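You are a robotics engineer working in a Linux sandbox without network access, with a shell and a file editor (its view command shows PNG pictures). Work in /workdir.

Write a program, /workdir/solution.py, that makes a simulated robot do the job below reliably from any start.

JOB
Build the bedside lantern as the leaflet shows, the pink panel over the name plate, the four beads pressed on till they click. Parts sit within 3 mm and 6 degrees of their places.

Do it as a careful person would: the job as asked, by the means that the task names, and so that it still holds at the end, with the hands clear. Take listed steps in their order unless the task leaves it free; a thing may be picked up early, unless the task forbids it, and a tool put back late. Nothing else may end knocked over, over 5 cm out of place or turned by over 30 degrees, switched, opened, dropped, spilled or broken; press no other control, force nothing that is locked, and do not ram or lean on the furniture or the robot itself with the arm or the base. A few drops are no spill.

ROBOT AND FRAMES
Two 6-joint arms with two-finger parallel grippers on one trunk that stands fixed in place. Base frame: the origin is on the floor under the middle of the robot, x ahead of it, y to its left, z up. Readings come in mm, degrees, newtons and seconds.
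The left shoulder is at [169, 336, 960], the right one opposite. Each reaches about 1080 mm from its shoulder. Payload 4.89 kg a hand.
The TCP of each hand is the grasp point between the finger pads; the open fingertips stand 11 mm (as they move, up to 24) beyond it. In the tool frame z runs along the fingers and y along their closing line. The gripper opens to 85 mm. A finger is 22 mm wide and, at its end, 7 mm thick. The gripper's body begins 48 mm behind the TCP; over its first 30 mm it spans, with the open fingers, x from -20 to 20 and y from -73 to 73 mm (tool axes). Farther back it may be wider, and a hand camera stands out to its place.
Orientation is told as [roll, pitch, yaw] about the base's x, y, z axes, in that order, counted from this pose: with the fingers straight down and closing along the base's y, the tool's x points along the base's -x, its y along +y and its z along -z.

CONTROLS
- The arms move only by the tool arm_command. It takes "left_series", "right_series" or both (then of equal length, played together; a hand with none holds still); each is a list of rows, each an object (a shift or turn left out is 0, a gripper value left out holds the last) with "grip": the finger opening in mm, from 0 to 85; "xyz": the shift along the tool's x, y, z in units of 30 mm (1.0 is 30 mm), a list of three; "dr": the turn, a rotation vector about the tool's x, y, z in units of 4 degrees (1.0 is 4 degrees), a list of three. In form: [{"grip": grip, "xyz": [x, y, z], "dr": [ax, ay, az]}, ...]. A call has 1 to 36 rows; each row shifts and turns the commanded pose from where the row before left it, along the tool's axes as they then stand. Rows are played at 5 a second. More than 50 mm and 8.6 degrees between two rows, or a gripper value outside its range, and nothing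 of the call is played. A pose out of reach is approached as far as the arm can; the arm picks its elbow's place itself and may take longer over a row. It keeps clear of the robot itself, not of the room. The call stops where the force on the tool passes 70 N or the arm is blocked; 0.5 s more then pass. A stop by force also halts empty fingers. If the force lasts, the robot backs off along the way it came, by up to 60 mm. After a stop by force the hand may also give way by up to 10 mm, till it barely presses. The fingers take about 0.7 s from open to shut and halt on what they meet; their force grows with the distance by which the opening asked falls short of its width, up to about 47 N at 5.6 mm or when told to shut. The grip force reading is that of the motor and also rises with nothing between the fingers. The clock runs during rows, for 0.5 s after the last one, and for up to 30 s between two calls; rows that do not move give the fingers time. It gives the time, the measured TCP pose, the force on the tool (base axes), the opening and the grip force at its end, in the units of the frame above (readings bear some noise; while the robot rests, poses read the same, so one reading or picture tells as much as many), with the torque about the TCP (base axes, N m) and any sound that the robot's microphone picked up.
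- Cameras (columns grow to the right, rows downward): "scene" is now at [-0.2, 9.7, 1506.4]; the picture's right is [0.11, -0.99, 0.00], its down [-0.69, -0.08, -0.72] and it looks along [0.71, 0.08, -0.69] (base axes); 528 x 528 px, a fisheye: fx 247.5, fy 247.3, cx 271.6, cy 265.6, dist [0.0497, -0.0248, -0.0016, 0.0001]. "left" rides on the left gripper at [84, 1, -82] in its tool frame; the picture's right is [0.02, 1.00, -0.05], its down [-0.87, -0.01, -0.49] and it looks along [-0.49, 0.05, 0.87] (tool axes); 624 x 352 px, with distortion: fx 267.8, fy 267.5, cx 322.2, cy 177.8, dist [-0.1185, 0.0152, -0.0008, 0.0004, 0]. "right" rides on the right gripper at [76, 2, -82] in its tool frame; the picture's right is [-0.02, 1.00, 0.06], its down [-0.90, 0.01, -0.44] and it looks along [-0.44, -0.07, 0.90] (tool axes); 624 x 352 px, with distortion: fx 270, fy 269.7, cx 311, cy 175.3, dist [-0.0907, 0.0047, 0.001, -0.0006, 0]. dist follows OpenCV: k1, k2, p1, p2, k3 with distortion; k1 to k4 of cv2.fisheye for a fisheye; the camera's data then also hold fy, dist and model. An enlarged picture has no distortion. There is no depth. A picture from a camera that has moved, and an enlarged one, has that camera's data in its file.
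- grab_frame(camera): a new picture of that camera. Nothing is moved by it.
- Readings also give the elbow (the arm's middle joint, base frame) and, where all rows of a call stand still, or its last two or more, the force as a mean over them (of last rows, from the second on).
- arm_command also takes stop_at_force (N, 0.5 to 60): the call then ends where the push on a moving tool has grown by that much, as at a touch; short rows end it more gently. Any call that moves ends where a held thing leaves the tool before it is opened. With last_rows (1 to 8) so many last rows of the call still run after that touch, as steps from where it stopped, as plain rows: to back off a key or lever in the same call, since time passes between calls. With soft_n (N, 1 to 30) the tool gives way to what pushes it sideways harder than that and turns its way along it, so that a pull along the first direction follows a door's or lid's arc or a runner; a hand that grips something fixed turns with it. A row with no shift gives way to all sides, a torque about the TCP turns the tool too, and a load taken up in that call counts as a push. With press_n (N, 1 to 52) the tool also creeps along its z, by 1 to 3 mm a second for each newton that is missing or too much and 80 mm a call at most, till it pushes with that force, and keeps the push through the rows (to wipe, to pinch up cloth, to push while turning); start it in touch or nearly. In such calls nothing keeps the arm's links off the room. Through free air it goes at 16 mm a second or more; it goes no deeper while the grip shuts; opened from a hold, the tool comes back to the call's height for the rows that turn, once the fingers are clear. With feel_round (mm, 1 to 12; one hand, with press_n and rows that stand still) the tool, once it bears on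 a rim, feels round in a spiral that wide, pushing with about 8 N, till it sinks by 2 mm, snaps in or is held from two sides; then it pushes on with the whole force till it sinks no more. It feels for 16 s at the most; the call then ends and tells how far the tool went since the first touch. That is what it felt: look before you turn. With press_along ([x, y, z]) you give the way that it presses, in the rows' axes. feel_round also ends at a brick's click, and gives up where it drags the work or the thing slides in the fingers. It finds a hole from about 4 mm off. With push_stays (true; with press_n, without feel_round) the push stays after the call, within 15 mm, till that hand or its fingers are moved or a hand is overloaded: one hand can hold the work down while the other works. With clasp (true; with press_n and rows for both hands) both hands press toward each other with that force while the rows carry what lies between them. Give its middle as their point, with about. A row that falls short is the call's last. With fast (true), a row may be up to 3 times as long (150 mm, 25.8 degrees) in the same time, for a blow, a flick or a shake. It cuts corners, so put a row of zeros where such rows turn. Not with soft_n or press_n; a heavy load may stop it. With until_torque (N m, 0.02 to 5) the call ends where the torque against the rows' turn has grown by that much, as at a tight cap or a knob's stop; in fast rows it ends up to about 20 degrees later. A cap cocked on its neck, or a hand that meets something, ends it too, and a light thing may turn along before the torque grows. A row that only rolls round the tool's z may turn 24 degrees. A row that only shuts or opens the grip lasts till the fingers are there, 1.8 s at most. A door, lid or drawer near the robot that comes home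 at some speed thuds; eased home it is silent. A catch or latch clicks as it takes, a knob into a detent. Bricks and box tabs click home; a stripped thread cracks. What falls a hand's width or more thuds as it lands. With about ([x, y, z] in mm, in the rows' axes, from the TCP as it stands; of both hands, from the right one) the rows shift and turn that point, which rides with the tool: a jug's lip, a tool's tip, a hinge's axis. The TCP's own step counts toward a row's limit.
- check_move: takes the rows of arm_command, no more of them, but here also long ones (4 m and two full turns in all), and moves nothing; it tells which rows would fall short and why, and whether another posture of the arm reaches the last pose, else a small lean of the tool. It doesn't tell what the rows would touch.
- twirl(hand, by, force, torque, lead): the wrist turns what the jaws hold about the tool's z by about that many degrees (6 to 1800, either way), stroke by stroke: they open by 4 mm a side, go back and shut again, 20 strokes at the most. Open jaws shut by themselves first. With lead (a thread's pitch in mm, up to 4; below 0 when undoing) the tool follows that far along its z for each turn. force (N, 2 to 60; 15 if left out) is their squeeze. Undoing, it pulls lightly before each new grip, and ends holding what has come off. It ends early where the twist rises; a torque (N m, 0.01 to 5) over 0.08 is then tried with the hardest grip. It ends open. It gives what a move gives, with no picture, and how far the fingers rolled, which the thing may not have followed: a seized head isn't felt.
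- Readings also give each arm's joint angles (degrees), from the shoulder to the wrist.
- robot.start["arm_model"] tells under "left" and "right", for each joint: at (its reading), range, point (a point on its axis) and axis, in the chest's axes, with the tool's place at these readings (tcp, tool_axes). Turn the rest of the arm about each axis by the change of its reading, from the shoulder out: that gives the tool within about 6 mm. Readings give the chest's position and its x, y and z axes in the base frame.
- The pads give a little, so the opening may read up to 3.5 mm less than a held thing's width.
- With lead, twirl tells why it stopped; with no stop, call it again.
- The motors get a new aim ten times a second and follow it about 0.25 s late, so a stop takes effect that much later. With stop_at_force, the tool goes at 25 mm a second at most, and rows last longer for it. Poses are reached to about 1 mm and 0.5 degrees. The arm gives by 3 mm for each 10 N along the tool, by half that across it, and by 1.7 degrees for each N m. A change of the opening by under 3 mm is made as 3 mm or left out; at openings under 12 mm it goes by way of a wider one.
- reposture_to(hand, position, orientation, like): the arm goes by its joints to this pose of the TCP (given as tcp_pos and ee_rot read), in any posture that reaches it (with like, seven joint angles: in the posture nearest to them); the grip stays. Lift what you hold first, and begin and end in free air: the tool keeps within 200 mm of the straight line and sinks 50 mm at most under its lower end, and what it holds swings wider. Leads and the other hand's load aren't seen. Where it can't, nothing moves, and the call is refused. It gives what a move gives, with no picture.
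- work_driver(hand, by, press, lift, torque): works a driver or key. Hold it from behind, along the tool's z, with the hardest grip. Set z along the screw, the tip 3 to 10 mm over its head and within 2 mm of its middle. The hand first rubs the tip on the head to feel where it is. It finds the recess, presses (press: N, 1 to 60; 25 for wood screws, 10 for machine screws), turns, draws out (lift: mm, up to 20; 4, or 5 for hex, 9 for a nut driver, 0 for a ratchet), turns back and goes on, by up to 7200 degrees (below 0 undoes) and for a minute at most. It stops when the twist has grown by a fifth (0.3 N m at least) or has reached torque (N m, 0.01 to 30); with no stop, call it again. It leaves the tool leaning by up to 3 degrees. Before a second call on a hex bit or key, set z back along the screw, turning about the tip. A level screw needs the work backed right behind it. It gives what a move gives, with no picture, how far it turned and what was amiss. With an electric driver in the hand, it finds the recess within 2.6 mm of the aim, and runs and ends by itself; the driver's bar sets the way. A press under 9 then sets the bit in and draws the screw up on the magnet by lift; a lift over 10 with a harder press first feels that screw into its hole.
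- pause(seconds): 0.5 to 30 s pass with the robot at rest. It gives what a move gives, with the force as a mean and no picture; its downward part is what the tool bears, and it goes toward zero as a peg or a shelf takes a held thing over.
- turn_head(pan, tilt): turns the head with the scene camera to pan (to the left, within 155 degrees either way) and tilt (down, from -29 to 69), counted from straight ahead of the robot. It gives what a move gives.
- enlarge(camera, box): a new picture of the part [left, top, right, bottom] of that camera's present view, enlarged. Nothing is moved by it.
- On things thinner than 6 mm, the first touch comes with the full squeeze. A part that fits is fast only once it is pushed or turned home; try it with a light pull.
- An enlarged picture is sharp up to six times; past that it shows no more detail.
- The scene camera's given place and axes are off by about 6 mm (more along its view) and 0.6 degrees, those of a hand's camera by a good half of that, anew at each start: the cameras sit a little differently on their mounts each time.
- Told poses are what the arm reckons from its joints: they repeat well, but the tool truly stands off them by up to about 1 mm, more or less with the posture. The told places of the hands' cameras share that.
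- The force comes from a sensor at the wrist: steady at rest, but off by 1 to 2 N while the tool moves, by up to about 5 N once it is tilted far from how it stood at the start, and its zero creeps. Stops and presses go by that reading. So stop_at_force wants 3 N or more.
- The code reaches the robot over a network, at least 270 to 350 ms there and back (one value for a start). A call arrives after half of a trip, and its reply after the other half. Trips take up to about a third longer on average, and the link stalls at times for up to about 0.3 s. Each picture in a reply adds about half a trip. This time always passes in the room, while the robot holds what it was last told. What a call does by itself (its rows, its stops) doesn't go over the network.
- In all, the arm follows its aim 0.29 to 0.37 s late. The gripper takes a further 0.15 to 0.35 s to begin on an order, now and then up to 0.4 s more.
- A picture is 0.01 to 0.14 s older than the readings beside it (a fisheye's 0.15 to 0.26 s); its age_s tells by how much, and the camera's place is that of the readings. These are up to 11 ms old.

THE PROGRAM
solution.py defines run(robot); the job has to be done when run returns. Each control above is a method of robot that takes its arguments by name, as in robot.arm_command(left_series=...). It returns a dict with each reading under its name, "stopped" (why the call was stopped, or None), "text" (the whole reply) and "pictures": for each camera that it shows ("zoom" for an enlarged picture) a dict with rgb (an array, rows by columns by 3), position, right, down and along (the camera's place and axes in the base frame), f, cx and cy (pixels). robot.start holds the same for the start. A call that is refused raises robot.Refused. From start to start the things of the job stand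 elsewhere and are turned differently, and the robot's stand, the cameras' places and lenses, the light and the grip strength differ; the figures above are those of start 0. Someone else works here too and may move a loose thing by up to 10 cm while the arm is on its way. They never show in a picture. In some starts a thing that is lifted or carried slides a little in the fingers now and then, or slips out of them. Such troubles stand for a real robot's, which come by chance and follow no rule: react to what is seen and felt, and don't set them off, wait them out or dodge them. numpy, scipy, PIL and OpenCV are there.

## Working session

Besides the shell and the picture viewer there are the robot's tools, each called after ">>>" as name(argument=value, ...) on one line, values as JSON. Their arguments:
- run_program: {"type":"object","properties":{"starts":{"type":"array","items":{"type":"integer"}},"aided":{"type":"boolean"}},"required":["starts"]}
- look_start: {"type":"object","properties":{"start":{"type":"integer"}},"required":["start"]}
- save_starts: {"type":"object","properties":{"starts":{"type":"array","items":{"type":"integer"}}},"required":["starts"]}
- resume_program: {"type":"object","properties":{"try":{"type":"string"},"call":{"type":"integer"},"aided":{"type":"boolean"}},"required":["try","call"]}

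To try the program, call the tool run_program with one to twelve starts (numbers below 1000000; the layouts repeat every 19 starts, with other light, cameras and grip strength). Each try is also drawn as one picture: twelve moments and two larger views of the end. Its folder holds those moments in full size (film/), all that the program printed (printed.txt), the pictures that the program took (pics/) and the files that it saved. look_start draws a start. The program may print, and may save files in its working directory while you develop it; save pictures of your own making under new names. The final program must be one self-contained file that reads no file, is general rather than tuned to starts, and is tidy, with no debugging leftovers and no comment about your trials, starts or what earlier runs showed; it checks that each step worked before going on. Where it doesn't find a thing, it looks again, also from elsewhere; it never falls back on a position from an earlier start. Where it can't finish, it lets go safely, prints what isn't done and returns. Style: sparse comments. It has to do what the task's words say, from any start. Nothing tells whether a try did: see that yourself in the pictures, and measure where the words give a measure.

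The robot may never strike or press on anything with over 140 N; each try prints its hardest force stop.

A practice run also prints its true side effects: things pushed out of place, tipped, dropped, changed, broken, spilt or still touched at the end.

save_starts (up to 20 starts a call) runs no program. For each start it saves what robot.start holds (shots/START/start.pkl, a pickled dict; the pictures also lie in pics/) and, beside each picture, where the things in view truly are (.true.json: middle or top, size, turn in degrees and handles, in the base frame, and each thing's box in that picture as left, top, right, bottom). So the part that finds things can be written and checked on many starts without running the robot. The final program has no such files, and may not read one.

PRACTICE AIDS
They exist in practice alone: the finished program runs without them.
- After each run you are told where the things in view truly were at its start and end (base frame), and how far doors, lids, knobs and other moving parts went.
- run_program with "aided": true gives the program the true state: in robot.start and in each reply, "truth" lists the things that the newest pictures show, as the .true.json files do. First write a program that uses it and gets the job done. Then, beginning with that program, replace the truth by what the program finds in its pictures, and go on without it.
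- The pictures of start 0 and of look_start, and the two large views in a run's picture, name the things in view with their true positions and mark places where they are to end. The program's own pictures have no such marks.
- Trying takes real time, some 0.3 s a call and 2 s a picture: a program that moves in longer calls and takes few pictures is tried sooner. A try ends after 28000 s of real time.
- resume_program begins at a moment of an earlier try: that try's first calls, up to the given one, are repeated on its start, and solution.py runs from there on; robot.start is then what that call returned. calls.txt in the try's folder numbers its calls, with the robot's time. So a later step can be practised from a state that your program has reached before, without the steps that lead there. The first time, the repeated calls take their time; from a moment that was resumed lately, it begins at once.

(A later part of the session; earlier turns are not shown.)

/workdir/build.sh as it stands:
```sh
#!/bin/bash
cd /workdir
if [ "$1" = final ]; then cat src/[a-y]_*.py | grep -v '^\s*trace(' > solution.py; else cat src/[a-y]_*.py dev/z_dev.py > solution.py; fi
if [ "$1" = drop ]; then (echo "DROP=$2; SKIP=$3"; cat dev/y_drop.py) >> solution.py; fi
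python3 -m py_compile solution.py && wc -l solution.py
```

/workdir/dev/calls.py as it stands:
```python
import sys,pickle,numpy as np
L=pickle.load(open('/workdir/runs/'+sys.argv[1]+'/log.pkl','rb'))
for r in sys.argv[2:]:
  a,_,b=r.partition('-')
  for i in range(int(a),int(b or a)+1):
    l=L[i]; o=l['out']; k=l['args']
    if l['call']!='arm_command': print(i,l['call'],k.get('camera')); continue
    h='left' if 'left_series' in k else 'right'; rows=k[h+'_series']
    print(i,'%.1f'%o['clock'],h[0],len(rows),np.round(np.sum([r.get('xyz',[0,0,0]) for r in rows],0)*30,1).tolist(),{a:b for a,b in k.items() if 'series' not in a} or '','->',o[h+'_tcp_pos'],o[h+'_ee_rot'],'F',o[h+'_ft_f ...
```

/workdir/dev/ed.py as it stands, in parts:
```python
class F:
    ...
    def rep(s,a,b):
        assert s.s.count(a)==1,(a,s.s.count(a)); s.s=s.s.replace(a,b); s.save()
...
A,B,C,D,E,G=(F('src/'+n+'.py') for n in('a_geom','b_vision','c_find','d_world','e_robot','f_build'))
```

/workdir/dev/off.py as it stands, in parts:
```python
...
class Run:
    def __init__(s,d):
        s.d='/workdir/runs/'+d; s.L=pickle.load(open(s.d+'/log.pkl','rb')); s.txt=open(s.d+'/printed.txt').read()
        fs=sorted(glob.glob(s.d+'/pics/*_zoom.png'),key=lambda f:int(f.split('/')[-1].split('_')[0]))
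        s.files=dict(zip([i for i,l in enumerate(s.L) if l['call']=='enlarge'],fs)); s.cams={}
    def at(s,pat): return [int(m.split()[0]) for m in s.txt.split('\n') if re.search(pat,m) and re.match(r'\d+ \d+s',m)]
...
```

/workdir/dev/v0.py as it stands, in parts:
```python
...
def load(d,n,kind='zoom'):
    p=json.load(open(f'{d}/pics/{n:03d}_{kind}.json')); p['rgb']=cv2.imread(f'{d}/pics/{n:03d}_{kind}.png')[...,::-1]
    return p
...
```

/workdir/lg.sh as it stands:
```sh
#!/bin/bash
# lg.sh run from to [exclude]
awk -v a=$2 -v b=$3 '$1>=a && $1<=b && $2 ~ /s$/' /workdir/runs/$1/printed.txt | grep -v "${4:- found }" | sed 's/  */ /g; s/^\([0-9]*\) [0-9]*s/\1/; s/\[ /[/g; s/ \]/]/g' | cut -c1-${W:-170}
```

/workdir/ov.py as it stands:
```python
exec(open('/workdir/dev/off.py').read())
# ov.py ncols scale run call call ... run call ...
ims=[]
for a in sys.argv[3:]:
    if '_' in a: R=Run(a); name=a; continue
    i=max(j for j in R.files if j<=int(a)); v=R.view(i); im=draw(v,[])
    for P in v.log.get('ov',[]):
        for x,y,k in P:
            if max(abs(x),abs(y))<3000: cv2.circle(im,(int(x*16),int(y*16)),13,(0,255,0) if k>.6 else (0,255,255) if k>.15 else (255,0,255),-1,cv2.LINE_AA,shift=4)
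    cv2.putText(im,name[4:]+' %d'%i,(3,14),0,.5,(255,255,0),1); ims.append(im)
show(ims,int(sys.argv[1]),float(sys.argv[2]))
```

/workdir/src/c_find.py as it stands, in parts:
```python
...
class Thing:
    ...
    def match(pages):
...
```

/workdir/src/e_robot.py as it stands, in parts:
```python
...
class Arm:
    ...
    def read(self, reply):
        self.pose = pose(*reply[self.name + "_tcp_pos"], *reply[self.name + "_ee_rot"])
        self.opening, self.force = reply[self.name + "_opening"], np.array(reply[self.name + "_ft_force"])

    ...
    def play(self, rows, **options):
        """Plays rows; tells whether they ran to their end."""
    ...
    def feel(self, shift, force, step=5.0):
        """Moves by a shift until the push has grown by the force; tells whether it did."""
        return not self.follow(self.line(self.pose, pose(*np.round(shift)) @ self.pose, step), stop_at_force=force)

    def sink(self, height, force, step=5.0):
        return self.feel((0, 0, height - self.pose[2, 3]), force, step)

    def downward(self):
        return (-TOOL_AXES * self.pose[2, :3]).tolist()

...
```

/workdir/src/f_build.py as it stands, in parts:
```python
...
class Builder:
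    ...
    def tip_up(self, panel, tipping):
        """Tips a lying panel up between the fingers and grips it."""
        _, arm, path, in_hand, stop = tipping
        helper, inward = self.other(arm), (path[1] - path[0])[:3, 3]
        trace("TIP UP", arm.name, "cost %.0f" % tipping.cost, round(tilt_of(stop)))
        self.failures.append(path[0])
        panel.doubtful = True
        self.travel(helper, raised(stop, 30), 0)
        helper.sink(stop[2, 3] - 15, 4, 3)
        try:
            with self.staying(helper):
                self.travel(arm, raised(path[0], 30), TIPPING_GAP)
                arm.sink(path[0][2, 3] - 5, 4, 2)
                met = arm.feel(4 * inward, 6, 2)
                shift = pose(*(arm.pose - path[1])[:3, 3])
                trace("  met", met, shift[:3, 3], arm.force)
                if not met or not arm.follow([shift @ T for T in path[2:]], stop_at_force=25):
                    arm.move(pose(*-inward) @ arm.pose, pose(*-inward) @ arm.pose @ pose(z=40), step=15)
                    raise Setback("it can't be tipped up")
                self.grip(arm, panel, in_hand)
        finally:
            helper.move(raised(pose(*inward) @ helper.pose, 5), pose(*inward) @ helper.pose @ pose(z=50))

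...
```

View /workdir/m.jpg

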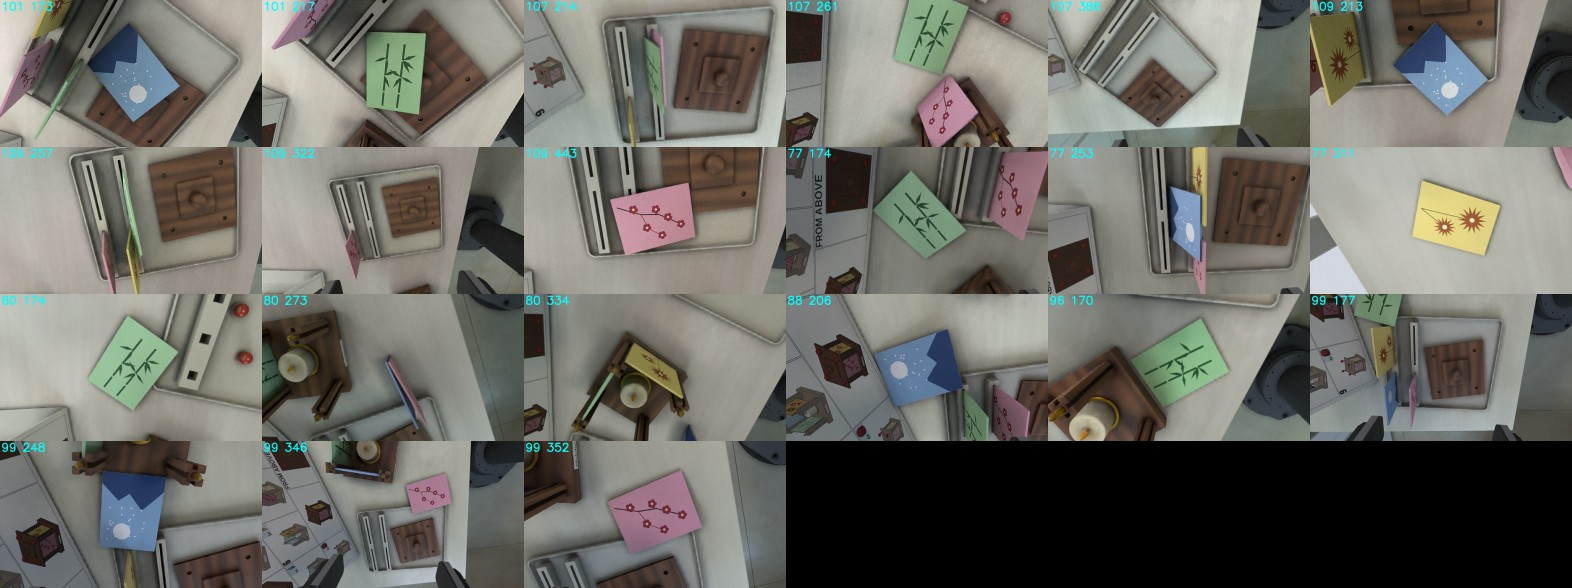

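View /workdir/m2.jpg

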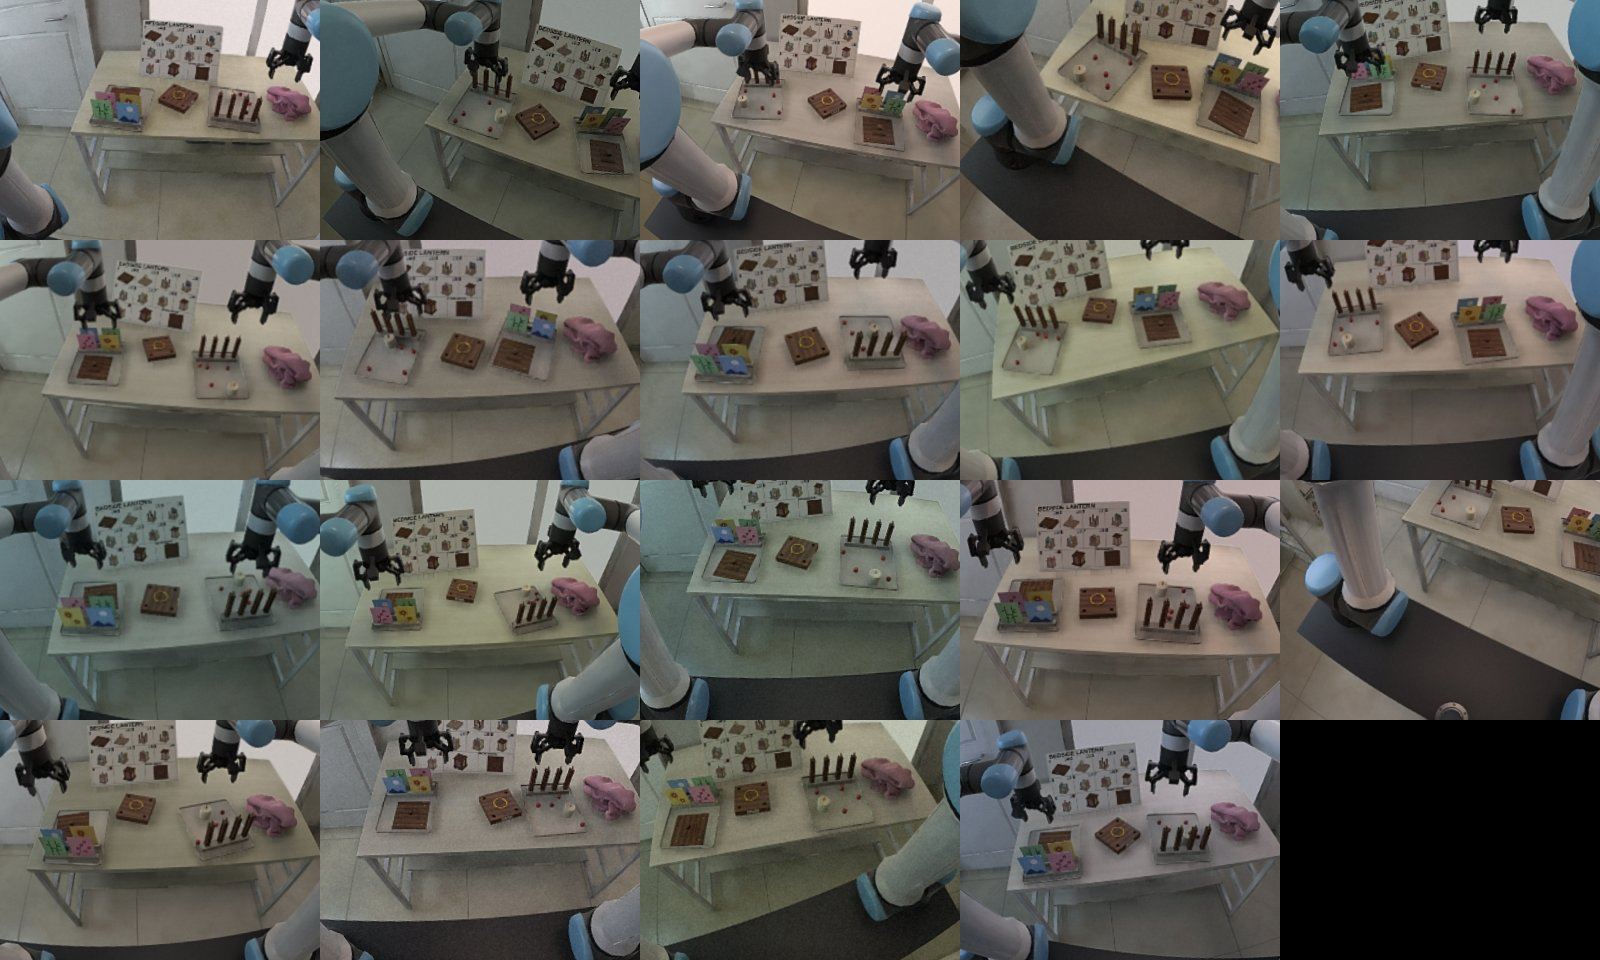

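```bash
cd /workdir && W=190 ./lg.sh 024_start96 41 75 | head -40; cat dev/x_stage.py dev/mkres.py dev/x_head.py; echo; echo ---021; grep -v '^$' runs/021_start96/printed.txt | cut -c1-200 | head -40; ls runs/021_start96; tail -40 runs/021_start96/solution.py 2>/dev/null
```

```text
41 fallen green [0.95 0.95 0.93 0.93 0.88] (array([530.43, -28.11, 735.91]), array([-0.59, -0.81, -0.01])) | err [-0.57 -0.11 0.91] tilt 90
41 TIP UP left cost 71 24
47 met True [10.41 -7.77 -1.13] [-0.8 -0.7 0.3]
50 stage 0 [-0.6 -0.9 0.6] [0.6 0.8 1.6] h 760.1 low 734.0 ([542.0, -36.0], 737.0, -37.0)
53 stage 3 [-1.3 -0.4 0.6] [1.4 0.2 1.8] h 760.1 low 734.1 ([543.0, -37.0], 737.0, -37.0)
56 stage 6 [-0.7 -0.7 0.3] [0.9 0.3 1.7] h 760.1 low 736.7 ([544.0, -38.0], 737.0, -37.0)
59 stage 9 [-0.6 -0.8 0.3] [1. 0.2 1.7] h 760.1 low 739.7 ([544.0, -38.0], 737.0, -37.0)
62 stage 12 [-0.6 -0.5 0.3] [0.9 0.4 1.9] h 760.1 low 745.9 ([544.0, -38.0], 737.0, -37.0)
65 stage 15 [-0.7 -0.9 0.3] [0.8 0.5 1.6] h 760.1 low 750.8 ([544.0, -38.0], 737.0, -37.0)
68 stage 18 [-1. -0.8 0.3] [0.7 0.3 1.6] h 760.1 low 758.1 ([544.0, -38.0], 737.0, -37.0)
71 stage 21 [-0.7 -1. 0.] [1. 0.5 1.8] h 760.1 low 764.4 ([544.0, -38.0], 737.0, -37.0)
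74 stage 24 [-1. -0.6 0.2] [0.7 0.7 1.7] h 760.1 low 765.3 ([544.0, -38.0], 737.0, -37.0)
_follow = Arm.follow
def follow(self, poses, grip=None, **o):
    if sys._getframe(1).f_code.co_name != 'tip_up': return _follow(self, poses, grip, **o)
    b = STATE['b']; h = b.other(self); kind = b.steps[0][0]; STATE['tips'] = STATE.get('tips', 0) + 1
    for k in range(0, len(poses), 3):
        if k: self.pose = poses[k - 1]
        ok = _follow(self, poses[k:k + 3], **o); r = self.robot.pause(seconds=0.5); h.read(r); self.read(r); h.look(apply(self.pose, slab(30, -30, -10)))
        t = [t for t in STATE['truth'] if kind in t['name']]
        trace('  stage', k, self.force, h.force, 'h %.1f' % h.pose[2, 3], 'low %.1f' % lowest(hand_model(36), self.pose), t and (t[0]['centre'][:2], t[0]['foot_top_z'][1], t[0]['yaw']))
        if not ok: return False
    return True
Arm.follow = follow
_mount = Builder.mount
def mount(self, *a):
    if STATE.get('tips', 0) >= 1: raise KeyError('enough')
    _mount(self, *a)
Builder.mount = mount
# mkres.py RUN CALL KIND [extra file]: a solution.py that restores the planner's state at that call and fits one part
exec(open('/workdir/dev/off.py').read())
import base64
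R=Run(sys.argv[1]); i=max(j for j in R.files if j<=int(sys.argv[2])); kind=sys.argv[3]
cams={R.L[j]['args']['camera']:R.L[j]['cam'] for j in sorted(R.files)}
pan=eval(re.findall(r'leaflet \(.*?, (\(\(.*\)\))\)',R.txt)[-1])
spot=np.array([m for m in re.findall(r'\n(\d+) \d+s +fallen .*?array\(\[(.*?)\]',R.txt) if int(m[0])<=i][-1][1].split(','),float)
blob=base64.b64encode(pickle.dumps((R.L[0]['out'],cams,R.L[i]['world'],pan,kind,spot))).decode()
os.system('./build.sh >/dev/null')
open('solution.py','a').write('''
import base64
def _run(robot):
    start, cams, w, pan, kind, spot = pickle.loads(base64.b64decode(%r))
    now = robot.pause(seconds=0.5); robot.start = dict(start, pictures={c: dict(p, rgb=np.zeros((528, 528, 3) if c == 'scene' else (352, 624, 3))) for c, p in start['pictures'].items()})
    LOG[0]['out'] = start; b = Builder(robot); b.measured, b.panels = list(b.arms), pan; trace('leaflet', (0, pan))
    for a in b.arms: a.read(now); a.camera.correction, a.camera.gains, a.camera.hue_shift = cams[a.name]
    def T(d):
        t = Thing(d['kind'], d['size'], d['pose'], d['slot']); t.sure, t.fallen, t.seated = d['sure'], d['fallen'], True; return t
    b.world = W = World(T(w['base'])); W.level = w['level']; b.steps = steps_of(W.size, pan); b.active = b.arms[0]
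    for n in ('fitted', 'loose', 'fixtures'): setattr(W, n, [T(d) for d in w[n] if not (d['fallen'] and d['kind'] == kind)])
    for p in W.fitted: p.slot = next(s[1] for s in b.steps if s[0] == p.kind and gap(s[1], p.slot) < 1)
    b.steps = [next(s for s in b.open_steps() if s[0] == kind)]; W.dropped[kind] = spot
    try: b.assemble()
    finally: b.let_go(); trace('END', b.undone())
'''%blob+(open(sys.argv[4]).read() if len(sys.argv)>4 else ''))
np.set_printoptions(precision=1, suppress=True, linewidth=200, legacy='1.25')
def trace(*a, **k): pass
def mk(robot, name):
    a = Arm.__new__(Arm); a.robot, a.name = robot, name; a.side = 1 if name == 'left' else -1
    a.root = np.array([60.0, 420.0 * a.side, 960.0]); a.least_opening, a.clicks = None, 0; a.read(robot.start); return a
def snap(a, box=(160, 110, 470, 290)): a.robot.enlarge(camera=a.name, box=list(box))
def eye(robot, h):
    pic = robot.grab_frame(camera=h.name)['pictures'][h.name]
    h.camera = c = Camera.__new__(Camera); c.robot, c.name, c.lens = robot, h.name, pic; c.correction, c.gains, c.hue_shift = np.eye(4), np.ones(3), 0.0
    h.mount = inv(h.pose) @ camera_pose(pic)

---021
[618.4 -48.1 758. ] [-0.1 -0.3  0.1]
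4 0 3.5 -0.1 F -0.4 -0.4 helper -0.1 0.9 z 754.9 panel 0.0 [734.0, 737.0] 90
8 0 7.0 -0.2 F -0.5 0.0 helper -0.2 0.9 z 754.9 panel 2.8 [734.0, 737.0] 90
12 0 11.3 -0.2 F -0.3 -0.3 helper -0.2 0.8 z 754.9 panel 7.2 [734.0, 737.0] 90
13 0 11.9 -0.2 F -0.4 -0.1 helper -0.2 1.0 z 754.9 panel 8.0 [734.0, 737.0] 90
14 0 13.4 -0.2 F -0.9 0.3 helper 0.3 2.7 z 755.3 panel 8.6 [734.0, 737.0] 90
15 0 13.4 -0.2 F -1.1 0.0 helper 0.2 2.5 z 755.3 panel 8.6 [734.0, 737.0] 90
16 0 14.7 0.0 F -2.2 0.5 helper 1.3 3.7 z 755.8 panel 10.8 [734.0, 737.0] 90
17 0 15.8 0.3 F -3.1 0.1 helper 2.0 4.6 z 756.2 panel 10.8 [734.0, 737.0] 90
17.0 2 16.1 1.2 F -4.5 0.0 helper 2.8 5.5 z 756.3 panel 12.2 [734.0, 738.0] 90
17.1 4 16.0 3.5 F -1.3 -0.3 helper 2.0 5.4 z 756.4 panel 12.2 [734.0, 740.0] 90
17.3 7 16.2 6.9 F -2.6 -0.5 helper 2.2 5.2 z 756.3 panel 12.2 [734.0, 743.0] 90
17.6 10 16.8 9.8 F -3.4 0.1 helper 2.7 5.4 z 756.3 panel 12.2 [734.0, 747.0] 90
18.1 14 17.2 14.1 F -2.2 -0.3 helper 2.6 5.4 z 756.3 panel 12.2 [734.0, 751.0] 90
18.9 18 18.0 17.5 F -3.8 0.1 helper 3.0 5.3 z 756.3 panel 13.0 [734.0, 754.0] 90
20.3 24 19.4 24.0 F -2.6 0.8 helper 3.6 5.3 z 756.3 panel 13.6 [734.0, 760.0] 90
22.3 30 20.9 29.6 F -1.4 -0.6 helper 3.6 5.2 z 756.3 panel 14.4 [734.0, 766.0] 90
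24.7 36 23.5 36.0 F -1.6 0.4 helper 3.6 5.3 z 756.3 panel 15.8 [734.0, 772.0] 90
27.7 42 26.3 41.9 F -2.7 1.3 helper 3.7 5.2 z 756.2 panel 16.6 [734.0, 778.0] 90
calls.txt
film
film.png
pics
printed.txt
solution.py
    def sink(self, height, force, step=5.0):
        return self.feel((0, 0, height - self.pose[2, 3]), force, step)

    def downward(self):
        return (-TOOL_AXES * self.pose[2, :3]).tolist()

    def feel_round(self, width=4):
        self.play([{}, {}], press_n=9, feel_round=width, press_along=self.downward())

    def grip(self, opening):
        self.least_opening = None
        self.play([{"grip": float(opening)}, {}])
np.set_printoptions(precision=1, suppress=True, linewidth=200, legacy='1.25')
def trace(*a, **k): pass
def mk(robot, name):
    a = Arm.__new__(Arm); a.robot, a.name = robot, name; a.side = 1 if name == 'left' else -1
    a.root = np.array([60.0, 420.0 * a.side, 960.0]); a.least_opening, a.clicks = None, 0; a.read(robot.start); return a
def snap(a, box=(160, 110, 470, 290)): a.robot.enlarge(camera=a.name, box=list(box))
def eye(robot, h):
    pic = robot.grab_frame(camera=h.name)['pictures'][h.name]
    h.camera = c = Camera.__new__(Camera); c.robot, c.name, c.lens = robot, h.name, pic; c.correction, c.gains, c.hue_shift = np.eye(4), np.ones(3), 0.0
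    h.mount = inv(h.pose) @ camera_pose(pic)
def run(robot):
    a, h = mk(robot, 'right'), mk(robot, 'left'); eye(robot, h); eye(robot, a)
    way = apply(pose(yaw=146), (1, 0, 0)); mid = np.array([569, -15, 735.]); edge = mid - 44 * way
    h.move(raised(h.pose, 10)); tip = h.pose @ pose(z=-23); h.move(tip @ pose(roll=-16) @ pose(z=23)); h.sink(730, 4, 2); h.follow([raised(h.pose, -2)])
    a.move(raised(a.pose, 25)); a.move(pose(*(edge - 16 * way + (0, 0, 35)), yaw=-34), grip=0); a.sink(740, 4, 2)
    start = last = a.pose; F0 = a.force; print(start[:3, 3], F0)
    def go(k, z):
        nonlocal last
        a.pose = last; last = pose(*np.round(way * k + (0, 0, z))) @ start; a.follow([last]); r = robot.pause(seconds=0.5); h.read(r); a.read(r)
        d = (a.pose - start)[:3, 3]
        t = [t for t in robot.enlarge(camera='right', box=[160, 110, 470, 290])['truth'] if 'green' in t['name']][0]
        print(k, z, '%.1f %.1f' % (d @ way, d[2]), 'F %.1f %.1f' % ((a.force - F0) @ way, a.force[2]), 'helper %.1f %.1f z %.1f' % (h.force @ way, h.force[2], h.pose[2, 3]),
              'panel %.1f' % ((t['centre'] - mid) @ way), t['foot_top_z'], t['tilt'])
        return -(a.force - F0) @ way
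    for k in (4, 8, *range(12, 26)):
        if go(k, 0) > 3: break
    for z in (2, 4, 7, 10, 14, 18, 24, 30, 36, 42):
        go(round(k + 88 - np.sqrt(88 ** 2 - z ** 2), 1), z)
```

```bash
cd /workdir && python3 - <<E
import pickle,numpy as np
L=pickle.load(open('runs/024_start96/log.pkl','rb'))
for i in list(range(15,23))+list(range(42,51)):
    o=L[i]['out']
    if 'clock' in o: print(i,[k for k in L[i]['args']], 'L',o['left_tcp_pos'],o['left_ft_force'],'R',o['right_tcp_pos'],o['right_ft_force'],o['stopped'] and o['stopped'][:30])
E
```

```text
15 ['left_series'] L [398.5, 560.5, 1110.4] [-0.5, -0.8, 0.0] R [399.5, -558.8, 1110.6] [0.1, -0.2, 0.1] None
16 ['right_series'] L [399.1, 560.4, 1110.0] [-0.9, -0.6, 0.0] R [613.3, -56.5, 793.3] [1.0, 0.6, 1.0] None
17 ['right_series'] L [399.1, 560.4, 1110.0] [-1.0, -0.5, -0.2] R [616.3, -56.4, 793.3] [0.9, 0.8, 0.4] None
18 ['right_series', 'stop_at_force'] L [399.1, 560.4, 1110.1] [-1.0, -0.4, 0.0] R [616.7, -57.4, 759.3] [1.0, 0.2, 1.6] stopped in row 14 (right hand)
19 ['left_series'] L [509.8, 7.1, 789.4] [-0.3, -0.6, 0.5] R [616.5, -57.2, 759.5] [1.3, 0.5, 0.6] None
20 ['left_series', 'stop_at_force'] L [509.9, 7.9, 759.0] [-0.7, -0.6, 1.1] R [616.5, -57.1, 759.5] [1.2, 0.6, 0.4] stopped in row 18 (left hand):
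21 ['left_series', 'stop_at_force'] L [529.8, -5.2, 759.6] [-4.0, 2.7, 2.3] R [617.3, -57.8, 761.8] [3.1, -0.9, 4.4] None
22 ['left_series'] L [528.1, 2.0, 799.1] [-1.1, -0.6, 0.0] R [616.8, -57.4, 761.6] [1.4, 0.0, 4.6] None
42 ['left_series'] L [401.6, 560.2, 1109.7] [-1.1, -0.6, -0.2] R [399.4, -559.9, 1109.8] [0.0, -0.4, 0.3] None
43 ['right_series'] L [401.7, 559.6, 1109.7] [-1.0, -0.5, 0.3] R [581.1, -65.8, 790.6] [0.9, 1.2, -0.1] None
44 ['right_series', 'stop_at_force'] L [401.5, 559.7, 1109.7] [-1.2, -0.5, 0.3] R [581.4, -65.9, 757.4] [0.7, 0.2, 1.1] stopped in row 13 (right hand)
45 ['left_series'] L [472.0, -3.9, 790.4] [-0.8, -0.7, 0.6] R [581.4, -65.8, 757.4] [1.0, 0.5, 0.0] None
46 ['left_series', 'stop_at_force'] L [472.8, -3.7, 759.3] [-1.2, -0.6, 0.6] R [581.4, -65.8, 757.4] [0.9, 0.4, 0.2] stopped in row 18 (left hand):
47 ['left_series', 'stop_at_force'] L [487.9, -15.3, 759.3] [-0.8, -0.7, 0.3] R [582.4, -66.4, 760.0] [1.3, 0.7, 1.8] stopped in row 12 (left hand):
48 ['left_series', 'stop_at_force'] L [488.8, -15.3, 759.5] [-0.7, -0.9, 0.3] R [582.3, -66.3, 760.1] [0.7, 0.6, 1.6] None
49 ['seconds'] L [488.8, -15.3, 759.5] [-0.6, -0.9, 0.6] R [582.3, -66.3, 760.1] [0.6, 0.8, 1.6] None
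```

```bash
cd /workdir && cat dev/ed.py && python3 - <<E
exec(open('dev/ed.py').read())
G.rep("""        helper.sink(stop[2, 3] - 15, 4, 3)
        try:""","""        helper.sink(stop[2, 3] - 15, 4, 3)
        helper.play([{}] * 6, press_n=8, press_along=helper.downward())
        try:""")
G.rep("met = arm.feel(4 * inward, 6, 2)","met = arm.feel(5 * inward, 4, 1.5)")
E
python3 dev/mkres.py 013_start96 172 green dev/x_stage.py
```

```text
class F:
    def __init__(s,p): s.p='/workdir/'+p; s.s=open(s.p).read()
    def rep(s,a,b):
        assert s.s.count(a)==1,(a,s.s.count(a)); s.s=s.s.replace(a,b); s.save()
    def between(s,a,b,new):
        i=s.s.index(a); j=s.s.index(b,i); s.s=s.s[:i]+new+s.s[j:]; s.save()
    def save(s): open(s.p,'w').write(s.s)
A,B,C,D,E,G=(F('src/'+n+'.py') for n in('a_geom','b_vision','c_find','d_world','e_robot','f_build'))
```

>>> resume_program(try="013_start96", call=172, aided=true)

```text
start 96: the program ran to its end; ended at 670 s after 122 calls; force stops 0; side effects: none; picture: runs/025_start96/film.png
truly, at the start (base frame, mm): lantern base middle [646.0, 92.0, 751.0], turned 146.0 degrees; battery candle middle [588.0, 239.0, 772.0], turned 36.0 degrees; corner post middle [697.0, 419.0, 819.0], turned 95.0 degrees; corner post middle [701.0, 366.0, 819.0], turned -88.0 degrees; corner post middle [706.0, 312.0, 819.0], turned 95.0 degrees; corner post middle [711.0, 259.0, 819.0], turned -174.0 degrees; yellow lantern panel middle [705.0, -127.0, 796.0], turned -66.0 degrees; pink lantern panel middle [733.0, -235.0, 798.0], turned -69.0 degrees; green lantern panel middle [780.0, -218.0, 798.0], turned -69.0 degrees; blue lantern panel middle [742.0, -115.0, 798.0], turned -69.0 degrees; lantern roof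 middle [610.0, -232.0, 754.0], turned 105.0 degrees; roof bead middle [539.0, 391.0, 747.0], turned -31.0 degrees; roof bead middle [652.0, 320.0, 747.0], turned -118.0 degrees; roof bead middle [518.0, 253.0, 747.0], turned -147.0 degrees; roof bead middle [489.0, 402.0, 747.0], turned -168.0 degrees; lantern panel tray middle [661.0, -204.0, 746.0], turned -69.0 degrees
truly, at the end (base frame, mm): lantern base middle [598.0, 101.0, 751.0], turned 111.0 degrees; battery candle middle [597.0, 102.0, 797.0], turned 72.0 degrees; corner post middle [534.0, 130.0, 822.0], turned -159.0 degrees; corner post middle [569.0, 38.0, 822.0], turned 111.0 degrees; corner post middle [661.0, 72.0, 822.0], turned 111.0 degrees; corner post middle [627.0, 165.0, 822.0], turned -159.0 degrees; yellow lantern panel middle [705.0, -127.0, 796.0], turned -66.0 degrees; pink lantern panel middle [733.0, -235.0, 798.0], turned -70.0 degrees; green lantern panel middle [618.0, -19.0, 752.0], turned -123.0 degrees; blue lantern panel middle [741.0, -116.0, 798.0], turned -70.0 degrees; lantern roof middle [610.0, -232.0, 754.0], turned 105.0 degrees; roof bead middle [539.0, 391.0, 747.0], turned -31.0 degrees; roof bead middle [652.0, 320.0, 747.0], turned -118.0 degrees; roof bead middle [518.0, 253.0, 747.0], turned -147.0 degrees; roof bead middle [490.0, 402.0, 747.0], turned -168.0 degrees


































































































































































































































































































































































































































































































































































































































































































































































































































































































































































































































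

































































































































































































































































































































































































































































































































































































































































































































































































































































































































































































































































































































































































































































































































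14 TIP UP left cost 79 31; 95 FEEL ROUND green 118.7; 97 RETRY green 110.9; 100 LANTERN LOST; 107 FEEL ROUND green 130.2; 114 REVIEW green; 121 GONE green; 122 END ['green panel not fitted']; CRASH KeyError('enough') cpu 34
```

```bash
cd /workdir && W=170 ./lg.sh 025_start96 14 125 | head -70
```

```text
14 fallen green [0.95 0.93 0.93 0.93 0.93] (array([568.73, -14.86, 735.54]), array([0.56, 0.83, 0.])) | err [-0.27 0.14 0.54] tilt 90
14 TIP UP left cost 79 31
21 met True [7.41 -4.73 -0.73] [-1.1 -0.5 0.2]
24 stage 0 [-1.9 -0.2 0.3] [1.7 0.1 1.1] h 760.8 low 733.9 ([577.0, -20.0], 737.0, -35.0)
27 stage 3 [-2.4 0.8 0.7] [2.2 -0.5 2.5] h 761.0 low 734.0 ([578.0, -21.0], 737.0, -35.0)
30 stage 6 [-1.7 -0.5 -0.2] [1.8 -0.3 3.3] h 761.2 low 736.2 ([578.0, -22.0], 739.0, -35.0)
33 stage 9 [-3. 1.2 0.2] [3.1 -1.1 3.] h 761.2 low 739.1 ([579.0, -22.0], 742.0, -36.0)
36 stage 12 [-3.4 2.1 0.6] [3.1 -1. 3.4] h 761.3 low 745.1 ([579.0, -22.0], 748.0, -36.0)
39 stage 15 [-3.7 2.6 1.2] [3.7 -1.5 3.] h 761.3 low 751.7 ([580.0, -23.0], 754.0, -36.0)
42 stage 18 [-3.7 2.1 1.4] [3.5 -1.3 2.7] h 761.2 low 758.3 ([580.0, -23.0], 761.0, -36.0)
45 stage 21 [-4.3 1.2 1.4] [4.2 -1.9 3.] h 761.3 low 765.0 ([582.0, -24.0], 768.0, -36.0)
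48 stage 24 [-3.2 2. 1.3] [3.5 -1.5 3.5] h 761.4 low 766.1 ([582.0, -24.0], 770.0, -36.0)
51 stage 27 [-7.2 1.6 1.] [5.5 -1.6 3.3] h 761.5 low 766.2 ([582.0, -24.0], 772.0, -35.0)
54 stage 30 [-5.5 3.6 0.] [6.1 -2.4 3.] h 761.5 low 765.0 ([582.0, -24.0], 773.0, -36.0)
57 stage 33 [-7.4 5.3 0.9] [6.6 -3.6 2.7] h 761.7 low 764.0 ([583.0, -25.0], 774.0, -36.0)
60 stage 36 [-3.9 -0.3 -2.6] [5.3 -0.8 6.] h 762.3 low 769.6 ([585.0, -26.0], 785.0, -36.0)
63 stage 39 [-1.7 0.1 -1.1] [3.2 -1.4 6.2] h 762.6 low 775.6 ([587.0, -27.0], 791.0, -36.0)
66 stage 42 [-1.8 0.1 -0.8] [3. -1. 6.2] h 762.5 low 771.7 ([586.0, -27.0], 790.0, -36.0)
69 stage 45 [-1.4 -0.4 -0.7] [2.6 -0.8 6.1] h 762.5 low 767.4 ([586.0, -27.0], 789.0, -36.0)
76 face [-0.89 -0.23 -0.92 0.48] 0.96 | err [-1.07 -0.29 0.54] tilt 113
76 fetch green right cost 0 [585.86 53.26 1020.45] yaw 90 lean 58/10
80 seen [585.99 52.9 1019.31] [0.4 -66.99 0.] 0.87 | err [0.23 -0.42 -0.05] tilt 113
89 face [0.81 -0.26 0.25 -0.61] 0.98 | err [0.62 -0.55 -0.49] tilt 146
92 held [-1.25 0.4 0.44] [0.14 0.42 -0.15] 1.05/1.05 | err [0.47 -0.72 0.57] tilt 180
92 lantern 0.78 [0.03 -1.62 -0.04 0. 0. 0.03] ba0.2/0.97 ca0.8/1.00 po0.8/0.61 po0.5/0.78 po0.9/0.74 po0.7/0.68
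94 aimed [-0.27 0.05 121.33] | err [0.11 -0.04 0.84] tilt 0
95 FEEL ROUND green 118.7
96 says ['the right tool went since the first touch: [1.5, -1.1, -5.8]', 'stopped in row 2 (right hand): it sank and bears again, or is held from two sides; the commanded
97 inserted short 110.9 [1.2 0.4 -0.1]
97 RETRY green 110.9
100 held [0.39 -0.14 1.35] [-0.06 0.06 0.12] 0.75/0.75 | err [4.53 -2.8 0.3] tilt 172
100 lantern 0.36 [4.57 2.28 -0.06 0. 0. -0.92] ba0.3/0.34 ca0.8/0.69 po0.8/0.08 po0.6/0.07 po0.9/0.27 po0.7/0.72
100 LANTERN LOST
102 lantern 0.79 [-0.97 0.05 -0.01 0. 0. -0.6] ba0.4/0.93 ca0.9/0.89 po0.9/0.62 po0.8/0.79 po0.9/0.78 po0.9/0.70
104 held [-0.45 0.01 -0.13] [-0.05 0.13 0.14] 0.77/0.77 | err [4.3 -3.62 0.74] tilt 173
104 lantern 0.75 [-1.03 0.22 -0.03 0. 0. -0.1] ba0.2/0.90 ca0.8/1.00 po0.8/0.56 po0.5/0.84 po0.9/0.74 po0.7/0.62
106 aimed [-1.13 0.09 131.43] | err [0.5 0.49 0.84] tilt 0
107 FEEL ROUND green 130.2
108 says ['the right tool went since the first touch: [-1.5, 0.7, -34.0]', 'stopped in row 2 (right hand): it sank and bears again, or is held from two sides; the command
110 inserted short 0.5 [0.6 -0.1 0.9]
114 lantern 0.05 [1.24 0.13 0.03 0. 0. -0.85] ba0.4/0.04 ca0.7/0.05 po0.9/0.01 po0.7/0.00 po0.9/0.03 po0.9/0.13 gr0.2/0.00
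114 placed [-0.91 -0.93 0.] tilt 0.0 | err [-10.96 73.15 69.22] tilt 79
114 REVIEW green
117 lantern 0.10 [-0.94 1.61 0.04 0. 0. -0.31] ba0.5/0.20 ca0.7/0.07 po0.8/0.04 po0.7/0.00 po0.8/0.06 po0.9/0.18 gr0.2/0.00
119 lantern 0.05 [-0.86 -0.24 -0.02 0. 0. -1.2] ba0.4/0.02 ca0.8/0.05 po0.7/0.00 po0.7/0.02 po0.4/0.00 po0.3/0.47 gr0.2/0.00
121 lantern 0.03 [1.27 -0.52 -0.06 0. 0. 0.18] ba0.2/0.05 ca0.8/0.02 po0.9/0.02 po0.7/0.00 po0.8/0.00 po0.8/0.06 gr0.2/0.09
121 GONE green
122 END ['green panel not fitted']
```

```bash
cd /workdir && python3 ov.py 2 1.2 025_start96 89 92 100 104; python3 dev/calls.py 025_start96 90-113 | cut -c1-200
```

```text
90 591.5 l 17 [181.4, 320.2, -212.4]  -> [401.0, 560.2, 1108.3] [-0.4, -0.1, 30.2] F [-0.6, -0.4, -0.5] op 85.2 
91 595.2 r 13 [18.0, 45.9, 90.1]  -> [610.3, 38.1, 1022.1] [-0.1, 10.8, -34.5] F [0.5, 0.5, -0.9] op 3.1 
92 enlarge right
93 598.0 r 6 [0.8, 15.2, 0.1]  -> [618.1, 50.6, 1022.4] [-0.2, 10.1, -34.5] F [0.5, -0.1, -0.1] op 3.1 
94 600.3 r 7 [-4.4, 0.1, 24.6] {'stop_at_force': 5} -> [618.2, 51.0, 997.1] [-0.2, 10.1, -34.5] F [0.6, 0.1, 0.2] op 3.1 
95 602.1 r 7 [-1.8, 0.0, 9.8] {'stop_at_force': 5} -> [618.5, 51.2, 994.5] [-0.2, 10.1, -34.5] F [0.5, 0.0, 0.7] op 3.1 stopped in row 5 (
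96 606.0 r 2 [0, 0, 0] {'press_n': 9, 'feel_round': 4, 'press_along': [-0.1753667260919871, 0.003436557418470032, 0.9844971820441577]} -> [619.9, 50.0, 988.5] [-0.3, 12.8, -34.5] F [1.1, 0.0, 0.0] op 
97 607.4 r 23 [-23.7, 0.5, 104.3] {'stop_at_force': 8} -> [620.5, 49.7, 986.7] [-0.2, 13.1, -34.4] F [1.2, 0.4, -0.1] op 3.1 stopped in row 3 (
98 609.0 r 4 [3.4, -0.1, -14.6]  -> [620.2, 49.7, 1002.7] [-0.6, 12.9, -34.5] F [0.6, 0.5, -0.2] op 3.1 
99 611.4 r 7 [5.2, -13.0, -18.2]  -> [612.1, 39.9, 1021.6] [0.0, 9.9, -34.4] F [0.6, 0.6, -0.5] op 3.1 
100 enlarge right
101 614.3 r 6 [-30.8, 61.8, -57.5]  -> [679.2, 69.1, 1074.1] [0.1, 0.7, -34.3] F [-0.2, 0.0, -0.3] op 3.1 
102 enlarge right
103 617.9 r 6 [44.3, -66.3, 56.0]  -> [600.8, 43.9, 1020.1] [0.1, 9.6, -39.5] F [0.5, 0.1, 0.3] op 3.1 
104 enlarge right
105 620.5 r 5 [0.9, 12.2, 0.2]  -> [607.2, 53.4, 1019.4] [-0.3, 10.0, -39.0] F [0.5, -0.1, -0.6] op 3.1 
106 622.4 r 6 [-4.0, 0.1, 22.7] {'stop_at_force': 5} -> [607.1, 54.0, 1006.0] [-0.3, 10.0, -39.0] F [0.8, 0.0, 0.3] op 3.1 stopped in row 5 (
107 623.9 r 12 [-3.5, 0.1, 19.7] {'stop_at_force': 5} -> [607.1, 54.2, 1004.8] [-0.3, 10.0, -39.0] F [0.6, 0.1, -0.1] op 3.1 stopped in row 4 (
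108 631.4 r 2 [0, 0, 0] {'press_n': 9, 'feel_round': 6, 'press_along': [-0.17364817766693033, 0.005156417775673508, 0.9847942535111975]} -> [605.7, 54.7, 969.9] [-0.3, 18.4, -38.7] F [2.0, -0.3, 1.1] 
109 636.1 r 19 [-28.1, 0.4, 84.4] {'stop_at_force': 8} -> [605.1, 53.6, 880.5] [-0.3, 18.4, -38.7] F [0.5, 0.7, 0.2] op 3.1 
110 638.4 r 12 [-6.6, 0.1, 19.9] {'stop_at_force': 8} -> [605.5, 53.7, 875.1] [-0.4, 18.4, -38.7] F [0.6, -0.1, 0.9] op 3.1 stopped in row 7 (
111 640.3 r 2 [0, 0, 0]  -> [605.7, 53.8, 875.1] [-0.4, 18.4, -38.7] F [0.7, 0.1, 0.1] op 18.7 
112 642.4 r 6 [23.2, 0.1, -72.4]  -> [606.8, 53.8, 951.0] [-0.4, 18.4, -38.7] F [0.7, 0.5, -0.2] op 18.7 
113 644.4 r 5 [2.5, -100.7, 1.5]  -> [541.3, -23.4, 950.7] [-0.4, 18.4, -38.7] F [1.0, 0.8, 0.1] op 18.7 
```

View /workdir/m.jpg

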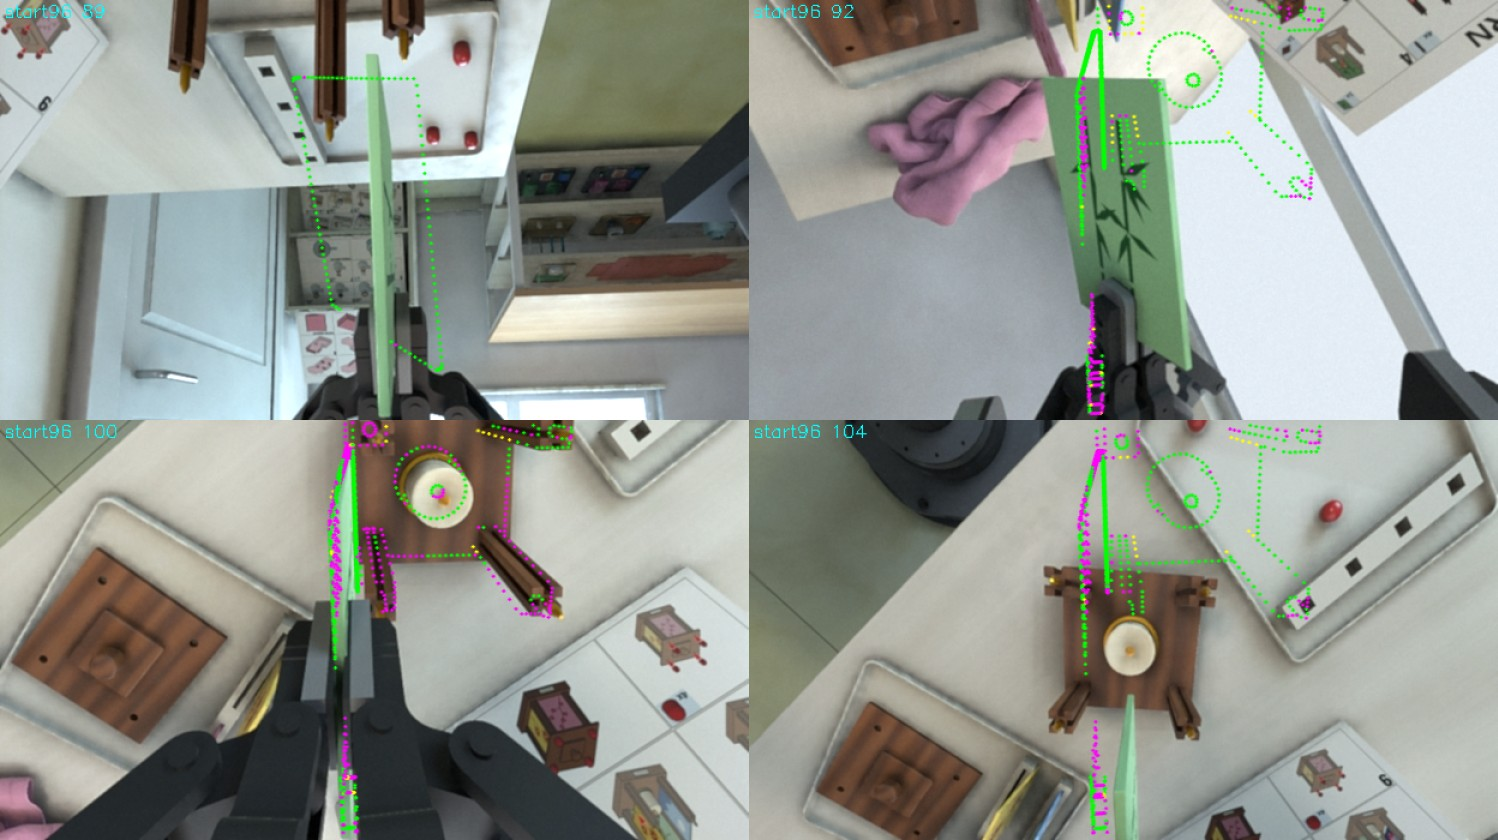

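```bash
cd /workdir && sed -i "s/s.files=dict(zip(\[i for i,l in enumerate(s.L) if l\['call'\]=='enlarge'\],fs))/E=[i for i,l in enumerate(s.L) if l['call']=='enlarge']; s.files=dict(zip(E,fs[-len(E):]))/" dev/off.py; python3 - <<E
import glob,re
for f in sorted(glob.glob('runs/0[01]*/printed.txt')+glob.glob('runs/02*/printed.txt')):
    if int(f[5:8])<8: continue
    kind=None; face=False; out=[]
    for l in open(f):
        m=re.match(r'(\d+) \d+s (.*)',l)
        if not m: continue
        t=m[2].strip()
        if t.startswith('fetch'):
            if t.split()[1]!=kind: face=False
            kind=t.split()[1]
        if t.startswith('face'): face=True
        if kind in('blue','green','yellow','pink'):
            if t.startswith('held'): out.append(' '+kind[0]+('*' if face else '')+(':'+t.split()[-1] if face else ''))
            if t.startswith(('FEEL','RETRY')): out.append('['+m[1]+' '+t[:1]+t.split()[-1]+']')
    if out: print(f[5:-12],''.join(out))
E
python3 ov.py 2 1.2 025_start96 92 100
```

```text
008_start1  y p
008_start12  b[160 R3.0] b g y[202 R5.8] y[209 R5.0] y[216 R4.2] p
008_start13  g b y p
008_start14  b[167 R3.6] b[174 R3.6] b g[199 R3.1] g y p
008_start16  b g y p[239 R95.2] p[245 R95.4] p[251 R95.8]
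008_start6  b g y p
010_start3  g
010_start8  b g y p
011_start28  g b y p
011_start3  g b y p
011_start57  b g y p
011_start59  b g y p
011_start62  b g y p
011_start67  b g
011_start68  b[177 R-6.2] b g
011_start7  b g y p[228 F128.8][229 R123.8] p
011_start72  g b y p[230 F140.1][231 R139.1] p[237 F139.5][238 R138.2] p[244 F139.7][245 R137.4] p[252 R86.9]
011_start74  b[174 R-6.8] b[183 R-6.1] b[191 R-7.8] b[199 R-6.8] b g y p
011_start75  b g y p
011_start8  b g y p
012_start77  p*:0
012_start82  g*:1 y*:1 p*:0
013_start101  b*:0
013_start107  b*:0 g*:0[237 R50.1] g*:15 g*:1
013_start109  b*:3 g*:0 p*:1
013_start77  g*:0 b*:0
013_start80  g*:0 y*:1
013_start99  g*:0 b*:1 y*:0 p*:0
025_start96  g*:180[95 F118.7][97 R110.9] g*:172 g*:173[107 F130.2]
```

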